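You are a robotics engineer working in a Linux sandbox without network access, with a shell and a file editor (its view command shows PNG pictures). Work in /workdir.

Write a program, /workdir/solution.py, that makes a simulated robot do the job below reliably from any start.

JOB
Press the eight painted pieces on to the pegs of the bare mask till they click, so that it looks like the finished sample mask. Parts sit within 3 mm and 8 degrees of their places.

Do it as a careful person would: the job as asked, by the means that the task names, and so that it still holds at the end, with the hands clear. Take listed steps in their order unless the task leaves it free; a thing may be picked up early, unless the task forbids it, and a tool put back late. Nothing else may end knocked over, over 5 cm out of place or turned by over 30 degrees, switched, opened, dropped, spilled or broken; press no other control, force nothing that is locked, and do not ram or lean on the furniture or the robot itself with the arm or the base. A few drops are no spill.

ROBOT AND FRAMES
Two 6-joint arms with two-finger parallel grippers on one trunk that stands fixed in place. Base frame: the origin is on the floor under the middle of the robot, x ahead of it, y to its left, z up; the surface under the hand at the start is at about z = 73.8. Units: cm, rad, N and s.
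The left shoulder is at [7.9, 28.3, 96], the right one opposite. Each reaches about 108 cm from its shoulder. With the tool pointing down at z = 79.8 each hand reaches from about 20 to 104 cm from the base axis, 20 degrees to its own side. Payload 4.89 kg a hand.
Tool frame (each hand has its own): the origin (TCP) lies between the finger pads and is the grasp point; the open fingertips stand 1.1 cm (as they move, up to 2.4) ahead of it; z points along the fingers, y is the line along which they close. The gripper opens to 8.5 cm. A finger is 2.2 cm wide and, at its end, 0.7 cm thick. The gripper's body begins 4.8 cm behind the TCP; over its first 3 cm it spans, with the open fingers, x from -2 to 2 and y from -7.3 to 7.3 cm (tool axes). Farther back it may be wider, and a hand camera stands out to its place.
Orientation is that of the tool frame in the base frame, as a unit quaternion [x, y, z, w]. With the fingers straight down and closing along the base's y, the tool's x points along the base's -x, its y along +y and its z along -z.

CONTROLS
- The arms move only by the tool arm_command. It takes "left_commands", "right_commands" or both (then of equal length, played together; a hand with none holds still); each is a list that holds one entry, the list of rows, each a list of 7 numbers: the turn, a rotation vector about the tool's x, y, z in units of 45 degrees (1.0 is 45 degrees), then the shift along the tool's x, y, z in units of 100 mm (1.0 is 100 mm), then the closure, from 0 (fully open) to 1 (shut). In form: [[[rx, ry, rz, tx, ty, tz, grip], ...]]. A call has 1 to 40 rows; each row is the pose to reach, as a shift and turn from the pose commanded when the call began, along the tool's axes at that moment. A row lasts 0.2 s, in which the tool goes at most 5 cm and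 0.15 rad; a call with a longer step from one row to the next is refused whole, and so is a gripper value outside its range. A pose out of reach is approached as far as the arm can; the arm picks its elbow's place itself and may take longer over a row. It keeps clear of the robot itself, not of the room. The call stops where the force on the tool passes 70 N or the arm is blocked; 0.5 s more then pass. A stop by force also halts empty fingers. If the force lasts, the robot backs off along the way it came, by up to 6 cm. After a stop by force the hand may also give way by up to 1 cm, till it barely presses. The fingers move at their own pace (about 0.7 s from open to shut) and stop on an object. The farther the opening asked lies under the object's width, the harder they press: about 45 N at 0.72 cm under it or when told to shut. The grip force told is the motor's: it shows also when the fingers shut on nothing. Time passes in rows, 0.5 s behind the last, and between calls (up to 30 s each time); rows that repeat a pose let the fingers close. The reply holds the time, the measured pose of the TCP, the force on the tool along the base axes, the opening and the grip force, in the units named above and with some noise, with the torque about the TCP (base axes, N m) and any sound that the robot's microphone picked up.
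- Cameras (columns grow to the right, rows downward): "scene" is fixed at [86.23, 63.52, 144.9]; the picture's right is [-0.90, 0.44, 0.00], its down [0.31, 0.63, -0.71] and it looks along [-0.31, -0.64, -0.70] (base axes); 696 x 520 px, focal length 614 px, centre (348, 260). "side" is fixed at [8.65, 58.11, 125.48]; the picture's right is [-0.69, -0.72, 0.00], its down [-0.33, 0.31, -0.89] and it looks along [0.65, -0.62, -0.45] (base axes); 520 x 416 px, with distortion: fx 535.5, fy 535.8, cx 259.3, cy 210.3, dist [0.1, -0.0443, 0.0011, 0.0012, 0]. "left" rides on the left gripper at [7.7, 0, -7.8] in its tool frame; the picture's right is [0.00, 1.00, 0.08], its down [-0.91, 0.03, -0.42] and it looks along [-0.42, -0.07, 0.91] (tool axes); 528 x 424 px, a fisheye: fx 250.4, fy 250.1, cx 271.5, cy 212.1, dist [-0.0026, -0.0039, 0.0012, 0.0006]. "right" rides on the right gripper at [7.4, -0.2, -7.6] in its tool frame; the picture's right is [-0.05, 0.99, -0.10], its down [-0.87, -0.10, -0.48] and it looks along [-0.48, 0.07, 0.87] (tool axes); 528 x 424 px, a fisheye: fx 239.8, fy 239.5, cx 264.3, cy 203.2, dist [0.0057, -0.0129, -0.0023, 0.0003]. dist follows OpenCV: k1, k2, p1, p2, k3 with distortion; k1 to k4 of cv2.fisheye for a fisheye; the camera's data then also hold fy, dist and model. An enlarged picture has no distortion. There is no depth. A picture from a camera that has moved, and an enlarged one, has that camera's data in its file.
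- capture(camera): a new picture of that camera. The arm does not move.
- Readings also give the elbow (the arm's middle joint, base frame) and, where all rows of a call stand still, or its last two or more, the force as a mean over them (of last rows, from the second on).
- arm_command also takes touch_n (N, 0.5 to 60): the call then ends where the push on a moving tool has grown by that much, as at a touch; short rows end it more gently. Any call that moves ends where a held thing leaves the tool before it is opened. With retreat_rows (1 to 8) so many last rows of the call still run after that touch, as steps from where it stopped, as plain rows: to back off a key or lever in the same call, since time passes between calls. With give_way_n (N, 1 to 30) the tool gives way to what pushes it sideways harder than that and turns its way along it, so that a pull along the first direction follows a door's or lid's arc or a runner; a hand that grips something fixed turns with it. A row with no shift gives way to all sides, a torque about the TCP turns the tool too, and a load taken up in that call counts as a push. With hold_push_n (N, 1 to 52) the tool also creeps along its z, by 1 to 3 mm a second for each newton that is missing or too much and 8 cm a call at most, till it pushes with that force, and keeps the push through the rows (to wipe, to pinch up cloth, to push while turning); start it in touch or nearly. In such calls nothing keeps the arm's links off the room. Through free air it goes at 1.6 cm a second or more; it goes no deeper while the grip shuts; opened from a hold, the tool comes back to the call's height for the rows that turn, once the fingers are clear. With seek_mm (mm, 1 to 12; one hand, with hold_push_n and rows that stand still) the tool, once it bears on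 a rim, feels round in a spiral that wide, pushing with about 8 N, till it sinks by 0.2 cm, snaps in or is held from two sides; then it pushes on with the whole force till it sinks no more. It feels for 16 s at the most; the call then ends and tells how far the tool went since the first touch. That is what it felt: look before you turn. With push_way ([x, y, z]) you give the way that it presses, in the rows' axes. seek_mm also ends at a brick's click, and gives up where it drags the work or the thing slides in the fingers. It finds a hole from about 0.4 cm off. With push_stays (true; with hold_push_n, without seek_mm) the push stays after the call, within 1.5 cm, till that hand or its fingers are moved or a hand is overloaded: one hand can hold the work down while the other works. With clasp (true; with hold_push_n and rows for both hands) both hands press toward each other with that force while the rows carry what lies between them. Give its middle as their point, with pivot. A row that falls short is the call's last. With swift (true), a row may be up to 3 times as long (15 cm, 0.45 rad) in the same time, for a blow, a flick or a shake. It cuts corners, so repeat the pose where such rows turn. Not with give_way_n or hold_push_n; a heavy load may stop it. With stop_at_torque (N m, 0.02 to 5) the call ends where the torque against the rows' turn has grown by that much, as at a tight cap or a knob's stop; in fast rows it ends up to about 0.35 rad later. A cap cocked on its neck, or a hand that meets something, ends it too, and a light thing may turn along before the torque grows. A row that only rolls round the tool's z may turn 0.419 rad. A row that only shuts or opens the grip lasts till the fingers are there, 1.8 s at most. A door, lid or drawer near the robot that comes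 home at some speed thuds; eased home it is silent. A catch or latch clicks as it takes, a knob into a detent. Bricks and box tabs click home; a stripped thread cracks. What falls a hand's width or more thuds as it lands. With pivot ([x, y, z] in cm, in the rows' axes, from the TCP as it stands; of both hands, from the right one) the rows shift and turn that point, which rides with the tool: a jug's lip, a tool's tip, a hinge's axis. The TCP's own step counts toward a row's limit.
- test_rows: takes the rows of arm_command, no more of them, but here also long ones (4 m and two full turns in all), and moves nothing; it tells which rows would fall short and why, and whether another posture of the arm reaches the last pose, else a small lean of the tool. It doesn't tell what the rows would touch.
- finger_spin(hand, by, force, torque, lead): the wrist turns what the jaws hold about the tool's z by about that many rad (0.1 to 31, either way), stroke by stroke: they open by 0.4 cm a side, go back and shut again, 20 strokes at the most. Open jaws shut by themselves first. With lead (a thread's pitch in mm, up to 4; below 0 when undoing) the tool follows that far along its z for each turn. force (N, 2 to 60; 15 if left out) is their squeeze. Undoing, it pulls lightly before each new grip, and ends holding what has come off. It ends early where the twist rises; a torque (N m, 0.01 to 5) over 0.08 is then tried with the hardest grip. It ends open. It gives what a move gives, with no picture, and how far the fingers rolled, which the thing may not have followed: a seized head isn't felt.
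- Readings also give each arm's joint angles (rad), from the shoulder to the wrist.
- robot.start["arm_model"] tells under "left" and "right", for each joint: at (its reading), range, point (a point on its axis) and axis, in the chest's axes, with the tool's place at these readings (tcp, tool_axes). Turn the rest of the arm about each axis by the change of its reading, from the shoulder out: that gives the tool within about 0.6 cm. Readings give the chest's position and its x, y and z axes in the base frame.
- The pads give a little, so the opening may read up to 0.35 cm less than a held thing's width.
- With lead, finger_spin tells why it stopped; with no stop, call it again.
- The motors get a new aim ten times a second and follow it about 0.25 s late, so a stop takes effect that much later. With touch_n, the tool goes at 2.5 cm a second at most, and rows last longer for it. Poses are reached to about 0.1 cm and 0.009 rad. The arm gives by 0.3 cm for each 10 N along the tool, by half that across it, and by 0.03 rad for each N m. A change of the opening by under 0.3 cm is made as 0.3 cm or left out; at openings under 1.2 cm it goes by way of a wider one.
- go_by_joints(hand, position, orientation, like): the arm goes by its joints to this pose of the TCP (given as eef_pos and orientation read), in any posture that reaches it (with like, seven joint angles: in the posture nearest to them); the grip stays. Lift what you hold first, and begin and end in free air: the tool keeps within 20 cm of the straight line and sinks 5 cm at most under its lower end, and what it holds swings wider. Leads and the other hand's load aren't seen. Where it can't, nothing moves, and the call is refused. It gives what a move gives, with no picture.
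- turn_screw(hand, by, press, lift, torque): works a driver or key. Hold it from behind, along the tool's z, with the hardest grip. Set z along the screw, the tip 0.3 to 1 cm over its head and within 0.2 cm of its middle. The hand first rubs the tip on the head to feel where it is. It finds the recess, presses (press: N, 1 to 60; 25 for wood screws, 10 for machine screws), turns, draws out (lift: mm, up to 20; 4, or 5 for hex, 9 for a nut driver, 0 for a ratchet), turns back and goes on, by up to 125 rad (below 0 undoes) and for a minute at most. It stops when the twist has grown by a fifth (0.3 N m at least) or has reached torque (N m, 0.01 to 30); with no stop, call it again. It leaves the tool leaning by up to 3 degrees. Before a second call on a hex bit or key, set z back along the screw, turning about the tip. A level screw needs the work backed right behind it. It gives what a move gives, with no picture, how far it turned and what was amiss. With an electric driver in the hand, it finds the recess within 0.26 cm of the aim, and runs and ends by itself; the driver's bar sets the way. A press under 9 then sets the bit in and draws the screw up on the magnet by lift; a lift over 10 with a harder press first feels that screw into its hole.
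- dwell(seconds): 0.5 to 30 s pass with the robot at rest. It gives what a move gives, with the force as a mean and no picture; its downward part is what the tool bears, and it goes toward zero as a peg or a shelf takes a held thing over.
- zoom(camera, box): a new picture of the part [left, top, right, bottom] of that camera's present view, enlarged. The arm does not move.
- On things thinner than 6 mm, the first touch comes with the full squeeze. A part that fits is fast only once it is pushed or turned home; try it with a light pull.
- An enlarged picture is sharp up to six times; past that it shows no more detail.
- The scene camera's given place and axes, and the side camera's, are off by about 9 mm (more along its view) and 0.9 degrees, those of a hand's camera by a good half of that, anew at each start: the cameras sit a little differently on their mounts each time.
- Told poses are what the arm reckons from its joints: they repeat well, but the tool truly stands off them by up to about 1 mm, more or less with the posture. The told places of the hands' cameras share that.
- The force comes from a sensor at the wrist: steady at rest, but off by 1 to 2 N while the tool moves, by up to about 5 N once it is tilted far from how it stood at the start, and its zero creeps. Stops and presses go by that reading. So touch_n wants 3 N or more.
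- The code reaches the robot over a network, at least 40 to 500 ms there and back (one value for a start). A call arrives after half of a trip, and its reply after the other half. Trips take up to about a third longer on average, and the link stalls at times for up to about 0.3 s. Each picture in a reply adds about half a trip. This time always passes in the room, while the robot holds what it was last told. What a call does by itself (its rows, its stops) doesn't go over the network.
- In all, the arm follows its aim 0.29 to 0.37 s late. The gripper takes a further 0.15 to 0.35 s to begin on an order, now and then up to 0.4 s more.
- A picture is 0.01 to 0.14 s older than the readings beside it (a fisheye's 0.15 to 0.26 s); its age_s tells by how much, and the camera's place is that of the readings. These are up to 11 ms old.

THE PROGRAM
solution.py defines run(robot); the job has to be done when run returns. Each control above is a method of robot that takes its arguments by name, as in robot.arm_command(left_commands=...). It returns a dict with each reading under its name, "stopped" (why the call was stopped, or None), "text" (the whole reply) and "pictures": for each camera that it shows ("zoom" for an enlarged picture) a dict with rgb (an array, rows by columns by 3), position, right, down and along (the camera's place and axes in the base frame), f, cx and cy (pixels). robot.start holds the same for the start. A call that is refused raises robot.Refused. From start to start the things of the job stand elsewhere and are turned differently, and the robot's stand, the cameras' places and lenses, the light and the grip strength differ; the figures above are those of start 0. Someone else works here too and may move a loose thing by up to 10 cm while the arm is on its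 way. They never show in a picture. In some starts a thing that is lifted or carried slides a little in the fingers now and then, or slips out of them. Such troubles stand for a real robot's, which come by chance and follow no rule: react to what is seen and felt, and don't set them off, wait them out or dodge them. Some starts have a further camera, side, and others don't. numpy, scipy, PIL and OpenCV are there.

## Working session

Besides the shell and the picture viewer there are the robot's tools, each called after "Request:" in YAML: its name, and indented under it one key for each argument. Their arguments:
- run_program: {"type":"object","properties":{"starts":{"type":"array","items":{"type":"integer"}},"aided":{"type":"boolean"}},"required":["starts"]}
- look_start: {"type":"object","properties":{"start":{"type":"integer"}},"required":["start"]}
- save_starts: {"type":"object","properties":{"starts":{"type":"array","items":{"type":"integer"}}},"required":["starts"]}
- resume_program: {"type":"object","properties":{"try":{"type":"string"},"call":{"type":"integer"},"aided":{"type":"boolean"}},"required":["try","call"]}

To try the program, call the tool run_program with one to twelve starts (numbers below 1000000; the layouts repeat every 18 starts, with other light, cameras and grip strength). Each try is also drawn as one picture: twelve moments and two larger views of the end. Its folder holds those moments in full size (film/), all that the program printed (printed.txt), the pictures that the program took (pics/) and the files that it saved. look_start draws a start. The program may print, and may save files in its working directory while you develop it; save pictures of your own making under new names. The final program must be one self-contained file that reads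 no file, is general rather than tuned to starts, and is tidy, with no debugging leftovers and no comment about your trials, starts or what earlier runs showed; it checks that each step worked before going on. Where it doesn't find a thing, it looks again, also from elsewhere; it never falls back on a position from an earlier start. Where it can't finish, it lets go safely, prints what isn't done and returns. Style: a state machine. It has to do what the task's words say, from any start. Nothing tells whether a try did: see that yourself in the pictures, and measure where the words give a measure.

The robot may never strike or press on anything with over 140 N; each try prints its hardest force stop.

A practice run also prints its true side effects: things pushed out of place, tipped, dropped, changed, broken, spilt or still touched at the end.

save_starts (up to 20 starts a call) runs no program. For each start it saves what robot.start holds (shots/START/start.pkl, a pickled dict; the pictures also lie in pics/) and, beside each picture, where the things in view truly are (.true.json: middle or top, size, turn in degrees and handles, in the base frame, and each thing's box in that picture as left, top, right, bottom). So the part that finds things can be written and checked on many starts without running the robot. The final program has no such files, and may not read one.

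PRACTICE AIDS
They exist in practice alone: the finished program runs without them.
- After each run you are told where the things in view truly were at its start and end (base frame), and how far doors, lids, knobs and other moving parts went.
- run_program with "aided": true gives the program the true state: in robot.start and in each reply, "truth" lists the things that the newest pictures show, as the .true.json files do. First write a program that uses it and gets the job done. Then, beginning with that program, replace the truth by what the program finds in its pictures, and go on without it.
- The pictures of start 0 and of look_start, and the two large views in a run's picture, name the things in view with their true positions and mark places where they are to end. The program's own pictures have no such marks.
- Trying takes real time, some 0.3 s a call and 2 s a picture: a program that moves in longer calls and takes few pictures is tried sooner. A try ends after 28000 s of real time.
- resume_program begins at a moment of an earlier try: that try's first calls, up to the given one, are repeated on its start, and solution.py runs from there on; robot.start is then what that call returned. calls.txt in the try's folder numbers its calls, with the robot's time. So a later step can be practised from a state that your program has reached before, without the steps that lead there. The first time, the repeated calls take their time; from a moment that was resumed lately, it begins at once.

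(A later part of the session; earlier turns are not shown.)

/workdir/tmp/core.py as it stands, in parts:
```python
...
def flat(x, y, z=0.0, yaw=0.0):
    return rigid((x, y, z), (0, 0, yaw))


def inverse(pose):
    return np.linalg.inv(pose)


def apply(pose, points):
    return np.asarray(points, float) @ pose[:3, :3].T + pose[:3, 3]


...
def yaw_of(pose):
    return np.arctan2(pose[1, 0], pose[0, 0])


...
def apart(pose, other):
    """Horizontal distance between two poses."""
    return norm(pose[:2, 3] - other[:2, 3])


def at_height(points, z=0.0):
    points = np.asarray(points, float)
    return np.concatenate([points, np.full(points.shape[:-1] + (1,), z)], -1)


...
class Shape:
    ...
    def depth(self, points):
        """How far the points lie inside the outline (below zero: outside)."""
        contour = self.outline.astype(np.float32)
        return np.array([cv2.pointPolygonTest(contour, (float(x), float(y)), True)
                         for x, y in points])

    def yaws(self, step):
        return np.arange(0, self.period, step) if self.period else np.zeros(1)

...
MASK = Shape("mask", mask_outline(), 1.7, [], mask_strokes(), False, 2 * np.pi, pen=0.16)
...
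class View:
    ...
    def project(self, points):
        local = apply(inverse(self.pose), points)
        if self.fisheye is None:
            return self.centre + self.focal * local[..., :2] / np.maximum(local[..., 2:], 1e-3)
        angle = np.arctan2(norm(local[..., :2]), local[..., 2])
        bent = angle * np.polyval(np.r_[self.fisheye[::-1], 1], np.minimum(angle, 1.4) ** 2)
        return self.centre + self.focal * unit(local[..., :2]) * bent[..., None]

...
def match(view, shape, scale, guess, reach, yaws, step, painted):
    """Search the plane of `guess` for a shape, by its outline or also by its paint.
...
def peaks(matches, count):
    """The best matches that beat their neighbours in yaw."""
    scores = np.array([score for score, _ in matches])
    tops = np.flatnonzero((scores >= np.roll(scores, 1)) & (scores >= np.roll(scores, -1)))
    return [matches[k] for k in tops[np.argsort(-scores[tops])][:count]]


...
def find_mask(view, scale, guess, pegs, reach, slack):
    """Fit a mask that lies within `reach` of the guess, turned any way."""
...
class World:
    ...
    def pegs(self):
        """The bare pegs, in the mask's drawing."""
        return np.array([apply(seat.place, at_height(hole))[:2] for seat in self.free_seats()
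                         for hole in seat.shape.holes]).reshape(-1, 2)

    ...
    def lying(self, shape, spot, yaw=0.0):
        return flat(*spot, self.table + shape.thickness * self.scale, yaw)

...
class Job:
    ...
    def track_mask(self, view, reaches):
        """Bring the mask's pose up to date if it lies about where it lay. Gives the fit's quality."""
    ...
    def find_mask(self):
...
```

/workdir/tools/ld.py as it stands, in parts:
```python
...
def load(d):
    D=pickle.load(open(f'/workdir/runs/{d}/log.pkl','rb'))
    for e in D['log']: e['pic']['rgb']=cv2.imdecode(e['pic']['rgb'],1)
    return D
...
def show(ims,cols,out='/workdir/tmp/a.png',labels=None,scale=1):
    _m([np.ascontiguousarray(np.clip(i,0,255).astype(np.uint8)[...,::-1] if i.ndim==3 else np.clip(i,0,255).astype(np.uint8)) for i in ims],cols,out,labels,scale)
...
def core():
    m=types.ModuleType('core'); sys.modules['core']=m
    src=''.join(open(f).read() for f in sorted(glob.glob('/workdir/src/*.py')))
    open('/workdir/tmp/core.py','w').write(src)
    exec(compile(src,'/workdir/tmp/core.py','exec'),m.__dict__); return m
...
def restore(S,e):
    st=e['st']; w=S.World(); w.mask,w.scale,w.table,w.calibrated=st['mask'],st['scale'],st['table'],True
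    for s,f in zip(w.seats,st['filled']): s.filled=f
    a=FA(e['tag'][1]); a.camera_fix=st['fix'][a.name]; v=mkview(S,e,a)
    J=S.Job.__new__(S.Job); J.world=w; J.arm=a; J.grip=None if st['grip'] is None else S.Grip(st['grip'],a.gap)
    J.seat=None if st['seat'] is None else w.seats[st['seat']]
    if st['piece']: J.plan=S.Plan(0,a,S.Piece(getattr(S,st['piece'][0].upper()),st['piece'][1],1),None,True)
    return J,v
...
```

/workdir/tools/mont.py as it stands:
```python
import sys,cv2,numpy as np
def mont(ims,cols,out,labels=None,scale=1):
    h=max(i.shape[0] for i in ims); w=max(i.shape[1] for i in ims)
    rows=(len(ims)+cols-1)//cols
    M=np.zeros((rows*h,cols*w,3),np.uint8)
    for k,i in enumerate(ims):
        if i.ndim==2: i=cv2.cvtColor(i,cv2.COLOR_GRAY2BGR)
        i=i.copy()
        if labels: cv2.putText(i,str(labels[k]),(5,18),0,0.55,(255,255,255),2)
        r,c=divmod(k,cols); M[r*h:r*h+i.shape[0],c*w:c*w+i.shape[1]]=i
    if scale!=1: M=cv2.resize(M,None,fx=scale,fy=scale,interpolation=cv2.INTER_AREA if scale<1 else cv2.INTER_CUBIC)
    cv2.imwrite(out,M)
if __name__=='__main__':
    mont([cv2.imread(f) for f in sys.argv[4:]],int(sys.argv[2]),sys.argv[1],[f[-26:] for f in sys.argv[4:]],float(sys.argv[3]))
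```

```bash
cd /workdir && python3 tools/rep.py c 20_12 147 163 1500
```

```text
147 FIND_FALLEN ear | #621 arm_c right t=1245.7 [42.03, -46.07, 109.31] F [1.2, 1.1, -0.6] gap 8.51 0.1 | #622 arm_c left t=1249.9 [61.35, 3.56, 109.43] F [-0.4, -0.7, 0.2] gap 8.51 0.1 | #623 zoom left [158, 32, 320, 203] pic217 | #624 arm_c left t=1251.7 [68.36, 3.54, 109.42] F [0.2, -0.3, 0.3] gap 8.51 0.0 | #625 zoom left [136, 20, 304, 179] pic218 | #626 arm_c left t=1254.2 [61.35, 10.57, 109.36] F [0.3, -1.0, 0.0] gap 8.51 0.1 | #627 zoom left [131, 57, 294, 218] pic219 | #628 arm_c left t=1256.7 [54.36, 3.58, 109.48] F [0.3, -0.4, 0.5] gap 8.51 0.1 | #629 zoom left [177, 62, 336, 224] pic220 | #630 arm_c left t=1259.2 [61.32, -3.47, 109.5] F [0.3, -1.1, 0.6] gap 8.51 0.1 | #631 zoom left [187, 15, 344, 186] pic221 | lump 199 [62.1 2.9 76.4] ear 0.826 tilt 1 | #632 zoom left [226, 57, 314, 145] pic222 | refine ear q 0.983 d [-0.01 -0.12 -0.] [1. 1.2 -3.8]
148 CHOOSE ear | plan ear [62.1 2.7] cost 1.995 left w 3.216 lean 0.0 spare 24.221 roll -0.163 DETOUR FALLEN tilt 1 right 0.01
149 APPROACH ear | #633 arm_c left t=1264.8 [62.25, 2.76, 82.7] F [0.1, -0.3, 0.0] gap 4.83 0.5
150 GRASP ear | #634 arm_c left t=1268.1 [62.08, 2.69, 77.69] F [0.0, -0.2, 0.4] gap 4.83 0.0 {'touch_n': 8} | #635 arm_c left t=1273.8 [62.07, 2.7, 77.74] F [0.4, -0.9, 0.9] gap 2.69 92.8 | #636 arm_c left t=1275.4 [62.08, 2.73, 82.58] F [0.1, 0.0, -3.8] gap 2.69 93.4
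151 PUT_DOWN ear | release [63.9 -7. 76.1] lean 0.0 tilt 0.016 drop 0.0 crowd [0.] | #637 arm_c left t=1278.0 [63.94, -7.06, 78.99] F [0.5, -0.5, -3.1] gap 2.69 92.7 | #638 arm_c left t=1280.6 [63.97, -7.01, 77.78] F [0.5, -1.0, 0.8] gap 2.69 92.9 {'touch_n': 4} TOUCH | #639 arm_c left t=1281.9 [63.98, -7.04, 77.8] F [0.9, -0.8, 0.8] gap 4.29 0.0 | #640 arm_c left t=1284.0 [63.93, -6.94, 87.81] F [0.1, -0.1, -0.4] gap 4.29 0.1 | #641 arm_c left t=1289.2 [41.84, 46.04, 109.17] F [0.7, -0.3, -0.8] gap 4.29 0.0 | #642 arm_c right t=1293.1 [62.38, -7.23, 109.4] F [1.2, 0.0, -0.8] gap 8.51 0.1 | #643 zoom right [196, 91, 284, 179] pic223 | refine ear q 0.405 d [0.01 -0.12 0.01] [-0. 0. -5.2]
152 FIND_FALLEN ear | #644 arm_c right t=1295.3 [62.33, -7.15, 109.4] F [1.1, 0.1, -0.5] gap 8.51 0.1 | #645 zoom right [159, 46, 322, 216] pic224 | #646 arm_c right t=1297.2 [69.32, -7.21, 109.41] F [1.7, 0.2, -1.2] gap 8.51 0.0 | #647 zoom right [176, 13, 335, 191] pic225 | #648 arm_c right t=1299.7 [62.34, -0.12, 109.49] F [2.6, -0.7, -0.8] gap 8.51 0.0 | #649 zoom right [132, 34, 294, 203] pic226 | #650 arm_c right t=1302.2 [55.34, -7.17, 109.33] F [1.6, 0.4, -0.9] gap 8.51 0.0 | #651 zoom right [144, 81, 307, 238] pic227 | #652 arm_c right t=1304.6 [62.3, -14.19, 109.39] F [1.2, 0.0, -1.0] gap 8.51 0.1 | #653 zoom right [187, 64, 348, 228] pic228 | lump 198 [64. 5. 76.3] ear 0.245 tilt 20 | #654 arm_c right t=1308.9 [41.92, -45.87, 109.47] F [1.1, 0.2, -0.6] gap 8.51 0.1 | #655 arm_c left t=1312.7 [59.65, 10.69, 109.38] F [0.0, -0.7, 0.1] gap 4.29 0.0 | #656 zoom left [160, 33, 320, 204] pic229 | #657 arm_c left t=1314.5 [66.7, 10.72, 109.37] F [-0.1, -0.4, 0.4] gap 4.29 0.0 | #658 zoom left [140, 19, 306, 179] pic230 | #659 arm_c left t=1317.0 [59.66, 17.66, 109.37] F [0.1, -0.3, 0.1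] gap 4.29 0.1 | #660 zoom left [132, 55, 293, 217] pic231 | #661 arm_c left t=1319.5 [52.63, 10.72, 109.38] F [0.0, -0.6, 0.5] gap 4.29 0.1 | #662 zoom left [174, 64, 334, 225] pic232 | #663 arm_c left t=1321.6 [59.66, 3.63, 109.27] F [0.1, -0.7, 1.1] gap 4.29 0.0 | #664 zoom left [187, 17, 346, 190] pic233 | lump 204 [64. 5. 76.3] ear 0.354 tilt 1 | #665 zoom left [213, 92, 301, 180] pic234 | 
153 CHOOSE ear | plan ear [64.1 5.] cost 3.802 left w 2.21 lean 0.65 spare 36.461 roll -0.175 DETOUR FALLEN tilt 179 right 1.25
154 APPROACH ear | #666 arm_c left t=1327.7 [63.17, 5.19, 82.99] F [-1.1, -1.1, 0.7] gap 3.87 0.0
155 GRASP ear | #667 arm_c left t=1331.2 [63.26, 5.18, 78.16] F [-1.7, -0.7, 5.4] gap 3.87 0.1 {'touch_n': 8} | #668 arm_c left t=1332.8 [63.26, 5.2, 77.97] F [-2.1, -0.5, 4.6] gap 3.2 93.0 | #669 arm_c left t=1334.3 [63.25, 5.15, 82.93] F [-1.2, -1.0, -2.9] gap 3.2 92.7
156 PUT_DOWN ear | release [46.2 -3.8 79.5] lean 1.5 tilt 1.006 drop 4.0 crowd [0.] | #670 arm_c left t=1342.3 [46.23, -3.85, 82.53] F [2.5, 3.5, 1.7] gap 3.2 92.8 HEARD pop, thud | #671 arm_c left t=1346.7 [46.24, -3.86, 79.02] F [2.3, 4.0, 2.5] gap 3.2 92.6 {'touch_n': 4} | #672 arm_c left t=1348.2 [46.24, -3.86, 79.01] F [2.3, 4.1, 2.4] gap 4.8 0.0 | #673 arm_c left t=1350.3 [46.24, -3.85, 89.0] F [2.1, 3.8, 1.5] gap 4.83 0.8 HEARD thud | #674 arm_c left t=1356.5 [41.93, 46.09, 109.21] F [0.4, -0.8, 0.0] gap 4.83 0.1 | #675 arm_c right t=1360.6 [44.69, -1.68, 109.23] F [1.9, -0.6, -0.4] gap 8.51 0.0 | #676 zoom right [197, 92, 285, 180] pic235 | refine ear q 0.017 d [-0.29 -0.03 0.] [0. 0. 15.8] | refine ear q 0.155 d [0.39 -0.35 0.] [-0. -0. 0.7] | refine ear q 0.043 d [0.27 -0.07 -0.] [0. 0. -14.9]
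157 FIND_FALLEN ear | #677 arm_c right t=1362.8 [44.46, -1.62, 109.48] F [1.9, -0.1, -2.0] gap 8.51 0.2 | #678 zoom right [157, 50, 323, 215] pic236 | #679 arm_c right t=1364.7 [51.46, -1.6, 109.46] F [0.8, -0.2, -0.8] gap 8.51 0.0 | #680 zoom right [180, 23, 344, 194] pic237 | #681 arm_c right t=1367.2 [44.44, 5.39, 109.5] F [1.8, -0.1, -1.4] gap 8.51 0.1 | #682 zoom right [134, 30, 298, 196] pic238 | #683 arm_c right t=1369.7 [37.49, -1.65, 109.52] F [1.8, -0.6, -1.2] gap 8.51 0.1 | #684 zoom right [136, 80, 300, 234] pic239 | #685 arm_c right t=1372.2 [44.51, -8.56, 109.52] F [1.5, 0.0, -1.9] gap 8.51 0.0 | #686 zoom right [181, 74, 345, 232] pic240 | #687 arm_c right t=1376.4 [42.03, -46.07, 109.4] F [1.4, 0.3, -0.7] gap 8.51 0.0 | #688 arm_c left t=1380.2 [59.64, 10.74, 109.41] F [-0.3, -0.9, 0.1] gap 4.83 0.0 | #689 zoom left [160, 32, 319, 203] pic241 | #690 arm_c left t=1382.1 [66.67, 10.74, 109.43] F [0.0, -0.4, 0.0] gap 4.83 0.0 | #691 zoom left [140, 19, 306, 178] pic242 | #692 arm_c left t=1384.5 [59.67, 17.74, 109.46] F [0.0, -0.7, 0.2] gap 4.83 0.1 | #693 zoom left [132, 55, 293, 216] pic243 | #694 arm_c left t=1387.0 [52.63, 10.77, 109.39] F [0.4, 0.1, 0.4] gap 4.83 0.1 | #695 zoom left [174, 63, 334, 225] pic244 | #696 arm_c left t=1389.5 [59.7, 3.78, 109.36] F [0.0, -0.6, 0.2] gap 4.83 0.0 | #697 zoom left [187, 15, 345, 189] pic245
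158 CHOOSE ear | plan ear [67.6 -19.6] cost 0.137 right w 2.196 lean 0.0 spare 27.343 roll 0.217 direct
159 APPROACH ear | #698 arm_c left t=1394.4 [41.86, 45.86, 109.47] F [0.7, -0.7, -0.1] gap 4.83 0.1 | #699 arm_c right t=1399.5 [67.79, -19.65, 81.01] F [1.2, -0.2, -0.1] gap 3.76 0.0 | #700 zoom right [195, 165, 315, 275] pic246 | refine ear q 1.0 d [0.09 0. 0.01] [0. 0. 0.1]
160 GRASP ear | #701 arm_c right t=1403.0 [67.61, -19.62, 76.04] F [1.6, 0.7, -0.8] gap 3.76 0.1 {'touch_n': 8} | #702 arm_c right t=1404.8 [67.61, -19.62, 76.04] F [1.5, 0.6, -0.6] gap 2.21 92.8 | #703 arm_c right t=1406.3 [67.66, -19.64, 81.09] F [1.9, 0.6, -1.0] gap 2.21 92.4
161 CARRY ear | #704 arm_c right t=1409.3 [62.37, 1.45, 80.97] F [1.7, -0.1, -0.2] gap 2.21 92.2
162 ALIGN ear | #705 capture right pic247 | track q 0.02 7 d [-0.21 0.45 0.01] [-0. -0. 4.]
163 FOLLOW_MASK ear | #706 arm_c right t=1413.5 [59.05, 9.51, 109.42] F [2.1, -0.2, -1.1] gap 2.21 92.8 | #707 zoom right [132, 18, 347, 241] pic248 | findmask q 0.85 [58.22 -0.18 75.14] [-0.1 0.1 83.4]
```

```bash
cd /workdir && python3 tools/rep.py n 20_25 0 999 30 | grep -n "mouth" | head -30 | awk '{printf "%s ", $1":"$2} END{print ""}'; python3 tools/rep.py n 20_17 0 999 330 | tail -16 | head -8
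```

```text
77:76:FIND_PIECES 93:92:CHOOSE 94:93:APPROACH 95:94:GRASP 96:95:CARRY 97:96:RECOVER 98:97:SURVEY 99:98:FIND_MASK 100:99:FIND_PIECES 101:100:FIND_FALLEN 102:101:CHOOSE 103:102:APPROACH 104:103:GRASP 105:104:PUT_DOWN 106:105:FIND_FALLEN 107:106:CHOOSE 108:107:APPROACH 109:108:GRASP 110:109:PUT_DOWN 111:110:FIND_FALLEN 112:111:CHOOSE 128:127:CHOOSE 129:128:APPROACH 130:129:GRASP 131:130:PUT_DOWN 132:131:FIND_FALLEN 133:132:CHOOSE 134:133:APPROACH 135:134:GRASP 136:135:PUT_DOWN 
147 GRASP crest
148 CARRY crest | DROP [2.74 3.214]
149 RECOVER crest
150 SURVEY crest
151 FIND_MASK crest | findmask q 0.212 [85.28 -20.58 75.63] [-0. 0.1 -92.1] | findmask q 0.087 [125.36 -27.75 75.16] [-0. -0. -93.7]
152 SURVEY crest
153 FIND_MASK crest | findmask q 0.151 [85.55 -20.74 74.83] [0.1 0. 88.6] | findmask q 0.088 [125.45 -28.74 75.18] [-0. -0. -93.1]
154 SURVEY crest
```

```bash
cd /workdir && cat > tmp/v.py <<'E'
import sys; sys.path.insert(0,'tools')
from ld import *
D=load('020_start12')['log']
E=load('020_start25')['log']
ims=[D[k]['pic']['rgb'] for k in (222,223,234)]
import re
t=open('runs/020_start25/dbg.txt').read()
show(ims,3,labels=['222','223','234'])
E
python3 tmp/v.py; python3 tools/rep.py c 20_25 100 110 900 | sed 's/#[0-9]* arm_c [a-z]* t=[0-9.]* \[[^]]* 1[01][0-9]\.[0-9]*\] F \[[^]]*\] gap [0-9.]* [0-9.]* | //g'
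```

```text
100 FIND_FALLEN mouth | #523 zoom left [179, 25, 344, 205] pic219 | #525 zoom left [158, 12, 330, 179] pic220 | #527 zoom left [151, 50, 317, 218] pic221 | #529 zoom left [195, 60, 360, 227] pic222 | #531 zoom left [207, 13, 372, 189] pic223 | lump 260 [74.4 1.6 77.7] mouth 0.842 tilt 1 | #532 zoom left [255, 70, 346, 158] pic224 | refine mouth q 0.883 d [0.08 0.16 -0.02] [1.4 -0. 2.2]
101 CHOOSE mouth | plan mouth [74.2 1.6] cost 1.655 left w 2.585 lean 0.0 spare 13.186 roll 1.048 DETOUR FALLEN tilt 0 right 0.00
102 APPROACH mouth | #533 arm_c left t=1012.3 [74.19, 1.71, 84.11] F [-0.6, -0.3, 0.4] gap 4.21 0.1
103 GRASP mouth | #534 arm_c left t=1015.8 [74.2, 1.59, 79.04] F [0.3, -0.5, 0.9] gap 4.21 0.2 {'touch_n': 8} | #535 arm_c left t=1021.5 [74.27, 1.63, 79.08] F [-2.5, 0.1, 2.8] gap 3.1 62.0 | #536 arm_c left t=1023.1 [74.21, 1.67, 83.93] F [0.0, -0.5, -2.6] gap 3.1 61.6
104 PUT_DOWN mouth | release [70. -10. 77.4] lean 0.0 tilt 0.008 drop 0.0 crowd [0.] | #537 arm_c left t=1026.9 [70.02, -10.02, 80.32] F [-0.3, 0.0, -1.6] gap 3.1 62.1 | #538 arm_c left t=1029.5 [70.1, -10.01, 79.1] F [0.5, -0.2, -0.3] gap 3.1 61.8 {'touch_n': 4} TOUCH | #539 arm_c left t=1030.8 [69.97, -10.0, 79.1] F [0.0, 0.3, 0.5] gap 4.75 0.0 | #540 arm_c left t=1033.0 [70.03, -10.03, 89.12] F [-0.8, 0.0, -0.3] gap 4.75 0.0 | #543 zoom right [217, 106, 305, 194] pic225 | refine mouth q 0.387 d [-0.08 -0.04 0.03] [-0. 0. -2.1]
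105 FIND_FALLEN mouth | #545 zoom right [180, 59, 342, 230] pic226 | #547 zoom right [196, 27, 356, 205] pic227 | #549 zoom right [153, 46, 315, 217] pic228 | #551 zoom right [166, 94, 327, 250] pic229 | #553 zoom right [208, 78, 369, 241] pic230 | lump 327 [72.6 1.9 77.7] mouth 0.039 tilt 22 | lump 68 [74.3 4.4 77.7] mouth 0.102 tilt 9 | #555 arm_c left t=1063.5 [78.43, 6.34, 110.68] F [-0.4, 0.2
106 CHOOSE mouth | plan mouth [74. 5.3] cost 3.871 left w 2.588 lean 0.65 spare 29.291 roll 0.289 DETOUR FALLEN tilt 178 right 1.43
107 APPROACH mouth | #567 arm_c left t=1079.2 [73.41, 5.82, 84.27] F [-0.4, 0.6, 0.8] gap 4.25 0.1
108 GRASP mouth | #568 arm_c left t=1082.8 [73.31, 5.85, 79.53] F [-0.3, 2.4, 7.8] gap 4.25 0.0 {'touch_n': 8} | #569 arm_c left t=1084.3 [73.37, 5.86, 79.52] F [-0.1, 0.5, 7.0] gap 2.92 61.7 | #570 arm_c left t=1085.9 [73.37, 5.75, 84.18] F [-1.0, 0.1, -1.8] gap 2.88 61.8
109 PUT_DOWN mouth | release [63.6 18.5 80.8] lean 1.5 tilt 1.014 drop 4.0 crowd [0.] | #571 arm_c left t=1093.9 [63.65, 18.6, 83.86] F [-2.0, -1.8, -5.7] gap 2.88 61.9 | #572 arm_c left t=1098.3 [63.6, 18.61, 80.34] F [-0.8, -1.8, -3.7] gap 2.88 61.7 {'touch_n': 4} | #573 arm_c left t=1099.6 [63.55, 18.59, 80.28] F [-1.5, -2.1, -4.6] gap 4.46 0.2 HEARD pop | #574 arm_c left t=1101.7 [63.57, 18.56, 90.22] F [-1.8, -1.3, -6.5] gap 4.46 0.0 | #575 arm_c left t=1108.3 [60.34, 17.97, 110.86] F [0.0, -0.4, 0.6] gap 4.46 0.0 HEARD snap, thud, thud | #576 zoom left [218, 75, 306, 163] pic238
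110 FIND_FALLEN mouth | #578 zoom left [178, 27, 344, 205] pic239 | #580 zoom left [161, 12, 332, 178] pic240 | #582 zoom left [150, 48, 314, 216] pic241 | #584 zoom left [191, 63, 358, 228] pic242 | #586 zoom left [207, 16, 374, 192] pic243 | lump 29 [55.6 1.5 75.9] mouth 0.021 tilt 0 | #588 zoom left [179, 24, 345, 203] pic244 | #589 arm_c left t=1125.6 [85.03, 6.59, 110.89] F [-0.5, -0.1, 0.4] gap 4.46 0.
```

View /workdir/tmp/a.png

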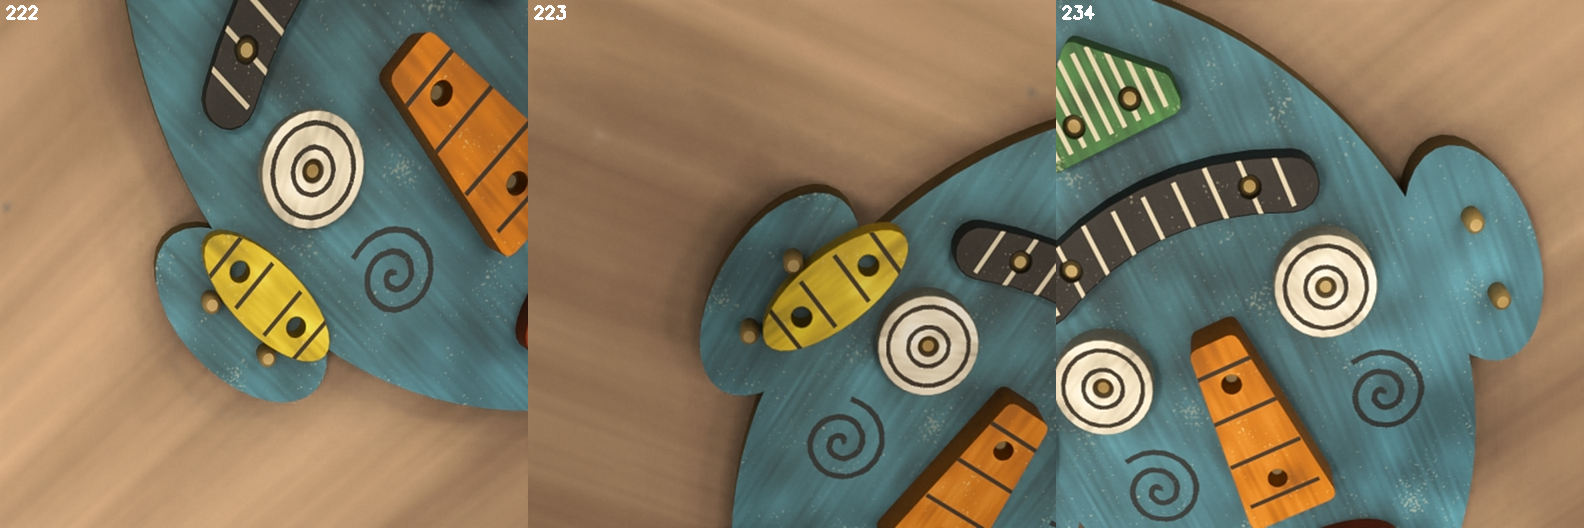

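```bash
cd /workdir && cat > tmp/v.py <<'E'
import sys; sys.path.insert(0,'tools')
from ld import *
S=core()
D=load('020_start17')['log']
L=[(k,e) for k,e in enumerate(D) if e['state']=='find_mask']
print([k for k,e in L])
print(list(D[60]['read'].keys()))
ims=[]
for k,e in L[-12:][::2][:3]:
    J,v=restore(S,e); w=J.world
    print(w.mask[:3,3],np.degrees(S.yaw_of(w.mask)))
    im=v.rgb.copy()
    cv2.polylines(im,[v.project(S.apply(w.mask,S.at_height(S.MASK.outline)*w.scale)).astype(np.int32)],True,(255,255,0),1)
    g=w.lying(S.MASK,w.mask[:2,3]); M=S.match(v,S.MASK,w.scale,g,11,S.MASK.yaws(0.1),0.5,False)
    for sc,p in S.peaks(M,3): print('  ',round(sc,3),p[:2,3],np.degrees(S.yaw_of(p)).round())
    p=S.peaks(M,1)[0][1]
    cv2.polylines(im,[v.project(S.apply(p,S.at_height(S.MASK.outline)*w.scale)).astype(np.int32)],True,(255,0,0),1)
    print('  track',J.track_mask(v,(1.0,.5,.25,.12)),w.mask[:3,3])
    ims.append(im)
show(ims,3)
E
python3 tmp/v.py
```

```text
[12, 42, 82, 115, 163, 189, 227, 228, 237, 238, 247, 248, 257, 266, 267, 276, 277]
['stopped', 'time_s', 'left_eef_pos', 'left_orientation', 'left_contact_force', 'left_mean force', 'left_ft_torque', 'left_finger_gap', 'left_gripper_force', 'left_joint angles', 'left_elbow', 'right_eef_pos', 'right_orientation', 'right_contact_force', 'right_mean force', 'right_ft_torque', 'right_finger_gap', 'right_gripper_force', 'right_joint angles', 'right_elbow', "right joints allow a turn about the tool's z of", 'chest position', 'chest axes']
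[ 82.227 -19.636  75.177] -119.8318904361851
   0.17 [ 82.227 -19.636] -119.0
   0.15 [ 82.227 -19.636] 63.0
   0.094 [ 83.162 -21.506] 166.0
  track 0.8504065040650407 [ 82.211 -19.652  75.201]
[ 82.164 -19.675  75.096] -120.08481652655163
   0.024 [ 92.451 -20.142] 92.0
   0.024 [ 92.451 -25.753] 74.0
   0.02 [ 92.451 -21.077] -85.0
  track 0.0 [ 82.164 -19.675  75.096]
[ 82.164 -19.675  75.096] -120.08481652655163
   0.023 [ 92.451 -26.688] 80.0
   0.017 [ 92.451 -27.624] -91.0
   0.01 [ 92.451 -20.61 ] -33.0
  track 0.0 [ 82.164 -19.675  75.096]
```

View /workdir/tmp/a.png

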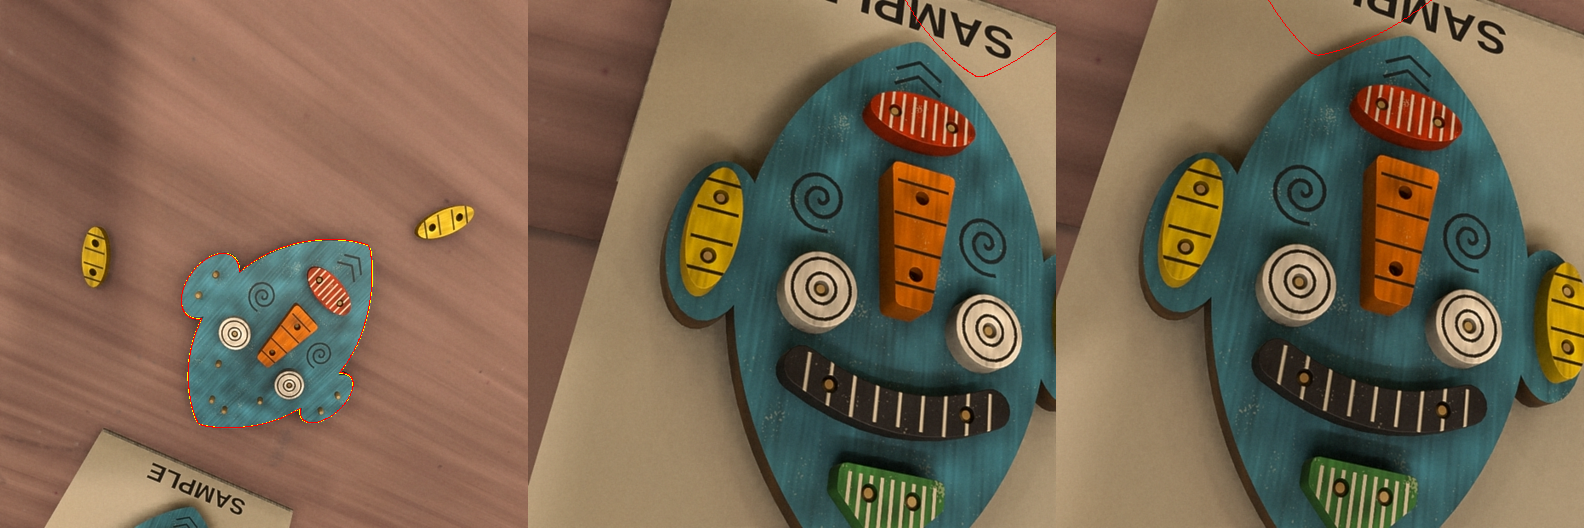

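```bash
cd /workdir && cat > tmp/t1.py <<'E'
import sys; sys.path.insert(0,'tools')
from ld import *
import glob,os
from multiprocessing import Pool
def job(d):
    S=core(); out=[]
    try: D=load(d)['log']
    except Exception: return out
    full=S.MASK.body.copy()
    bare=full[np.all([sh.depth(S.apply(S.inverse(S.flat(x,y,yaw=yaw)),S.at_height(full))[:,:2])<-0.4 for sh,x,y,yaw in S.SEATS],axis=0)]
    prev=None
    for k,e in enumerate(D):
        first=e['state']!=prev; prev=e['state']
        if first and e['state'] in('find_mask','final_check') and e['st']['mask'] is not None:
            J,v=restore(S,e); w=J.world; r=[]
            for body in (full,bare):
                S.MASK.body=body
                g=w.lying(S.MASK,w.mask[:2,3]); M=S.peaks(S.match(v,S.MASK,w.scale,g,11,S.MASK.yaws(0.1),0.5,False),6)
                ok=[S.apart(p,w.mask)<2 and abs(np.sin(S.yaw_of(p)-S.yaw_of(w.mask)))<.2 for s,p in M]
                f=S.find_mask(v,w.scale,g,w.pegs(),11,S.LYING)
                r.append('%.2f/%.2f q%.2f'%(max([s for (s,p),o in zip(M,ok) if o],default=0),max([s for (s,p),o in zip(M,ok) if not o],default=0),f.quality))
            if sum(e['st']['filled'])>=6: out.append(f"{d} {k} n{sum(e['st']['filled'])} "+'  ->  '.join(r))
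    return out[:2]
if __name__=='__main__':
    ds=[os.path.basename(d) for d in sorted(glob.glob('runs/01[13]*')+glob.glob('runs/020*'))]
    for o in Pool(4).map(job,ds):
        for l in o: print(l)
E
nproc; time python3 tmp/t1.py
```

```text
2
011_start1 102 n8 0.20/0.15 q0.76  ->  0.73/0.16 q0.76
011_start2 74 n8 0.24/0.13 q0.86  ->  0.81/0.31 q0.86
011_start3 149 n7 0.12/0.10 q0.79  ->  0.75/0.25 q0.81
011_start3 224 n7 0.12/0.10 q0.83  ->  0.76/0.25 q0.82
011_start4 95 n8 0.15/0.12 q0.86  ->  0.77/0.24 q0.86
011_start5 133 n7 0.18/0.13 q0.85  ->  0.72/0.19 q0.85
011_start5 143 n8 0.16/0.11 q0.89  ->  0.72/0.25 q0.89
011_start6 79 n8 0.20/0.13 q0.83  ->  0.73/0.29 q0.83
011_start7 78 n8 0.16/0.11 q0.81  ->  0.75/0.27 q0.82
011_start8 79 n8 0.16/0.11 q0.82  ->  0.75/0.24 q0.82
013_start11 95 n8 0.12/0.09 q0.76  ->  0.71/0.24 q0.77
013_start12 93 n8 0.10/0.09 q0.82  ->  0.66/0.21 q0.82
013_start13 84 n6 0.20/0.12 q0.89  ->  0.75/0.20 q0.89
013_start13 101 n8 0.13/0.10 q0.90  ->  0.73/0.26 q0.91
013_start14 74 n8 0.16/0.12 q0.87  ->  0.75/0.16 q0.87
013_start15 92 n8 0.22/0.12 q0.81  ->  0.77/0.22 q0.83
013_start16 74 n8 0.16/0.12 q0.79  ->  0.76/0.30 q0.84
013_start18 107 n8 0.19/0.12 q0.85  ->  0.75/0.19 q0.85
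020_start12 211 n6 0.13/0.09 q0.83  ->  0.59/0.16 q0.83
020_start12 263 n7 0.16/0.12 q0.81  ->  0.61/0.26 q0.81
020_start17 227 n7 0.07/0.08 q0.21  ->  0.69/0.18 q0.84
020_start17 237 n7 0.07/0.08 q0.15  ->  0.69/0.18 q0.85
020_start20 238 n8 0.19/0.12 q0.86  ->  0.79/0.29 q0.86
real	0m44.723s
user	1m19.874s
sys	0m1.447s
```

```bash
cd /workdir && cat > tmp/t2.py <<'E'
import sys; sys.path.insert(0,'tools')
import pickle,numpy as np,glob
np.set_printoptions(precision=2,suppress=True,linewidth=200)
for d in ['020_start12','020_start25','013_start14']:
    D=pickle.load(open(f'runs/{d}/log.pkl','rb'))['log']
    out=[];prev=None
    for e in D:
        if e['state'] in('approach','align') and e['state']!=prev:
            h=e['tag'][1]; out.append(f"{e['state'][:2]}{h[0]} {e['read'].get(h+'_mean force')}")
        prev=e['state']
    print(d,' | '.join(out[:14]))
E
python3 tmp/t2.py
```

```text
020_start12 apr [1.53, -0.36, -0.52] | apl [0.56, -0.22, 0.31] | all [0.04, -0.3, -0.51] | apr [1.46, -0.35, -0.85] | alr [1.04, -0.37, -0.7] | apl [0.89, -0.14, -0.26] | apl [0.46, -0.23, -0.54] | all [0.38, -0.82, -0.64] | apl [0.25, -0.91, -0.19] | apr [1.48, 0.39, -0.74] | alr [0.47, 0.62, -0.07] | apl [0.76, 0.07, -0.31] | apl [0.98, -0.62, -0.08] | all [0.98, -0.12, -0.21]
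020_start25 apr [-0.2, -0.34, -0.14] | apl [0.17, -0.13, 0.42] | apl [-0.33, 0.06, 0.57] | all [-0.43, 0.56, 0.42] | apl [-0.04, -0.48, 0.58] | all [-0.59, -0.58, -0.07] | apr [0.29, -0.34, -0.74] | apl [-0.53, -0.36, 0.35] | all [0.0, -0.06, 0.46] | apl [-0.51, -0.43, 0.17] | apl [-0.05, -0.64, -0.11] | all [-0.98, 0.25, 0.16] | apl [-0.38, -0.62, 0.8] | apr [0.0, -0.58, 0.16]
013_start14 apr [0.38, -1.14, -0.76] | alr [-0.11, -0.79, -0.59] | apl [0.41, 0.4, -0.17] | all [-0.34, 0.64, -0.1] | apl [-0.09, 0.15, 0.49] | all [-0.33, 1.01, 0.01] | apr [0.4, -0.63, -0.64] | alr [0.3, -1.18, -0.5] | apl [0.0, 0.3, 0.53] | all [-0.52, 0.69, 0.53] | apl [0.21, 0.3, 0.42] | all [-0.51, 0.15, 0.82] | apr [0.71, -0.29, -0.03] | alr [0.64, -0.13, -0.58]
```

```bash
cd /workdir && python3 - <<'E'
import re,glob
out=[]
for d in sorted(glob.glob('runs/020*')):
    t=open(d+'/dbg.txt').read()
    blocks=re.split(r'^== ',t,flags=re.M)
    w=None
    for b in blocks:
        if b.startswith('CHOOSE'):
            m=re.findall(r'plan (\w+) .*cost (\S+) \w+ w (\S+) lean (\S+).*(DETOUR.*)',b); w=m[-1] if m else None
        if b.startswith('GRASP') and w and 'FALLEN' in w[4]:
            g=re.findall(r'F \[.*?, .*?, (.*?)\] gap (\S+)',b)
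            if len(g)>2: out.append(f"{w[0][:2]} c{float(w[1]):.1f} dw{float(g[1][1])-float(w[2]):+.2f} Fz{g[2][0]}")
print(' | '.join(out))
E
```

```text
ey c3.6 dw-0.03 Fz-0.3 | ey c2.3 dw-0.11 Fz0.1 | ey c3.5 dw-0.02 Fz-1.6 | ey c3.5 dw-0.02 Fz-1.0 | br c1.9 dw-0.14 Fz-0.6 | mo c1.6 dw-0.02 Fz-0.6 | no c1.7 dw-0.09 Fz-0.7 | ea c2.0 dw-0.53 Fz-3.8 | ea c3.8 dw+0.99 Fz-2.9 | ea c2.1 dw-0.49 Fz-1.1 | ey c1.7 dw-0.06 Fz-0.2 | mo c1.7 dw-0.03 Fz-0.4 | no c2.4 dw-0.01 Fz-0.7 | no c3.6 dw-0.91 Fz-0.7 | no c3.6 dw-0.02 Fz0.1 | ea c1.8 dw-0.05 Fz-0.8 | cr c2.5 dw-0.72 Fz-1.3 | mo c1.9 dw-1.00 Fz-0.1 | no c2.5 dw-0.16 Fz-0.1 | no c3.7 dw-1.01 Fz1.8 | ey c4.2 dw-0.01 Fz0.1 | br c1.8 dw-0.03 Fz0.1 | cr c1.6 dw-0.09 Fz0.4 | mo c1.7 dw+0.52 Fz-2.6 | mo c3.9 dw+0.33 Fz-1.8 | mo c3.9 dw-1.35 Fz0.8 | mo c3.6 dw-0.42 Fz0.6 | mo c3.6 dw-0.42 Fz0.0 | mo c3.6 dw-0.42 Fz0.7 | mo c3.6 dw-0.42 Fz-0.2 | mo c3.6 dw-0.42 Fz0.0 | mo c3.6 dw-0.42 Fz1.4
```

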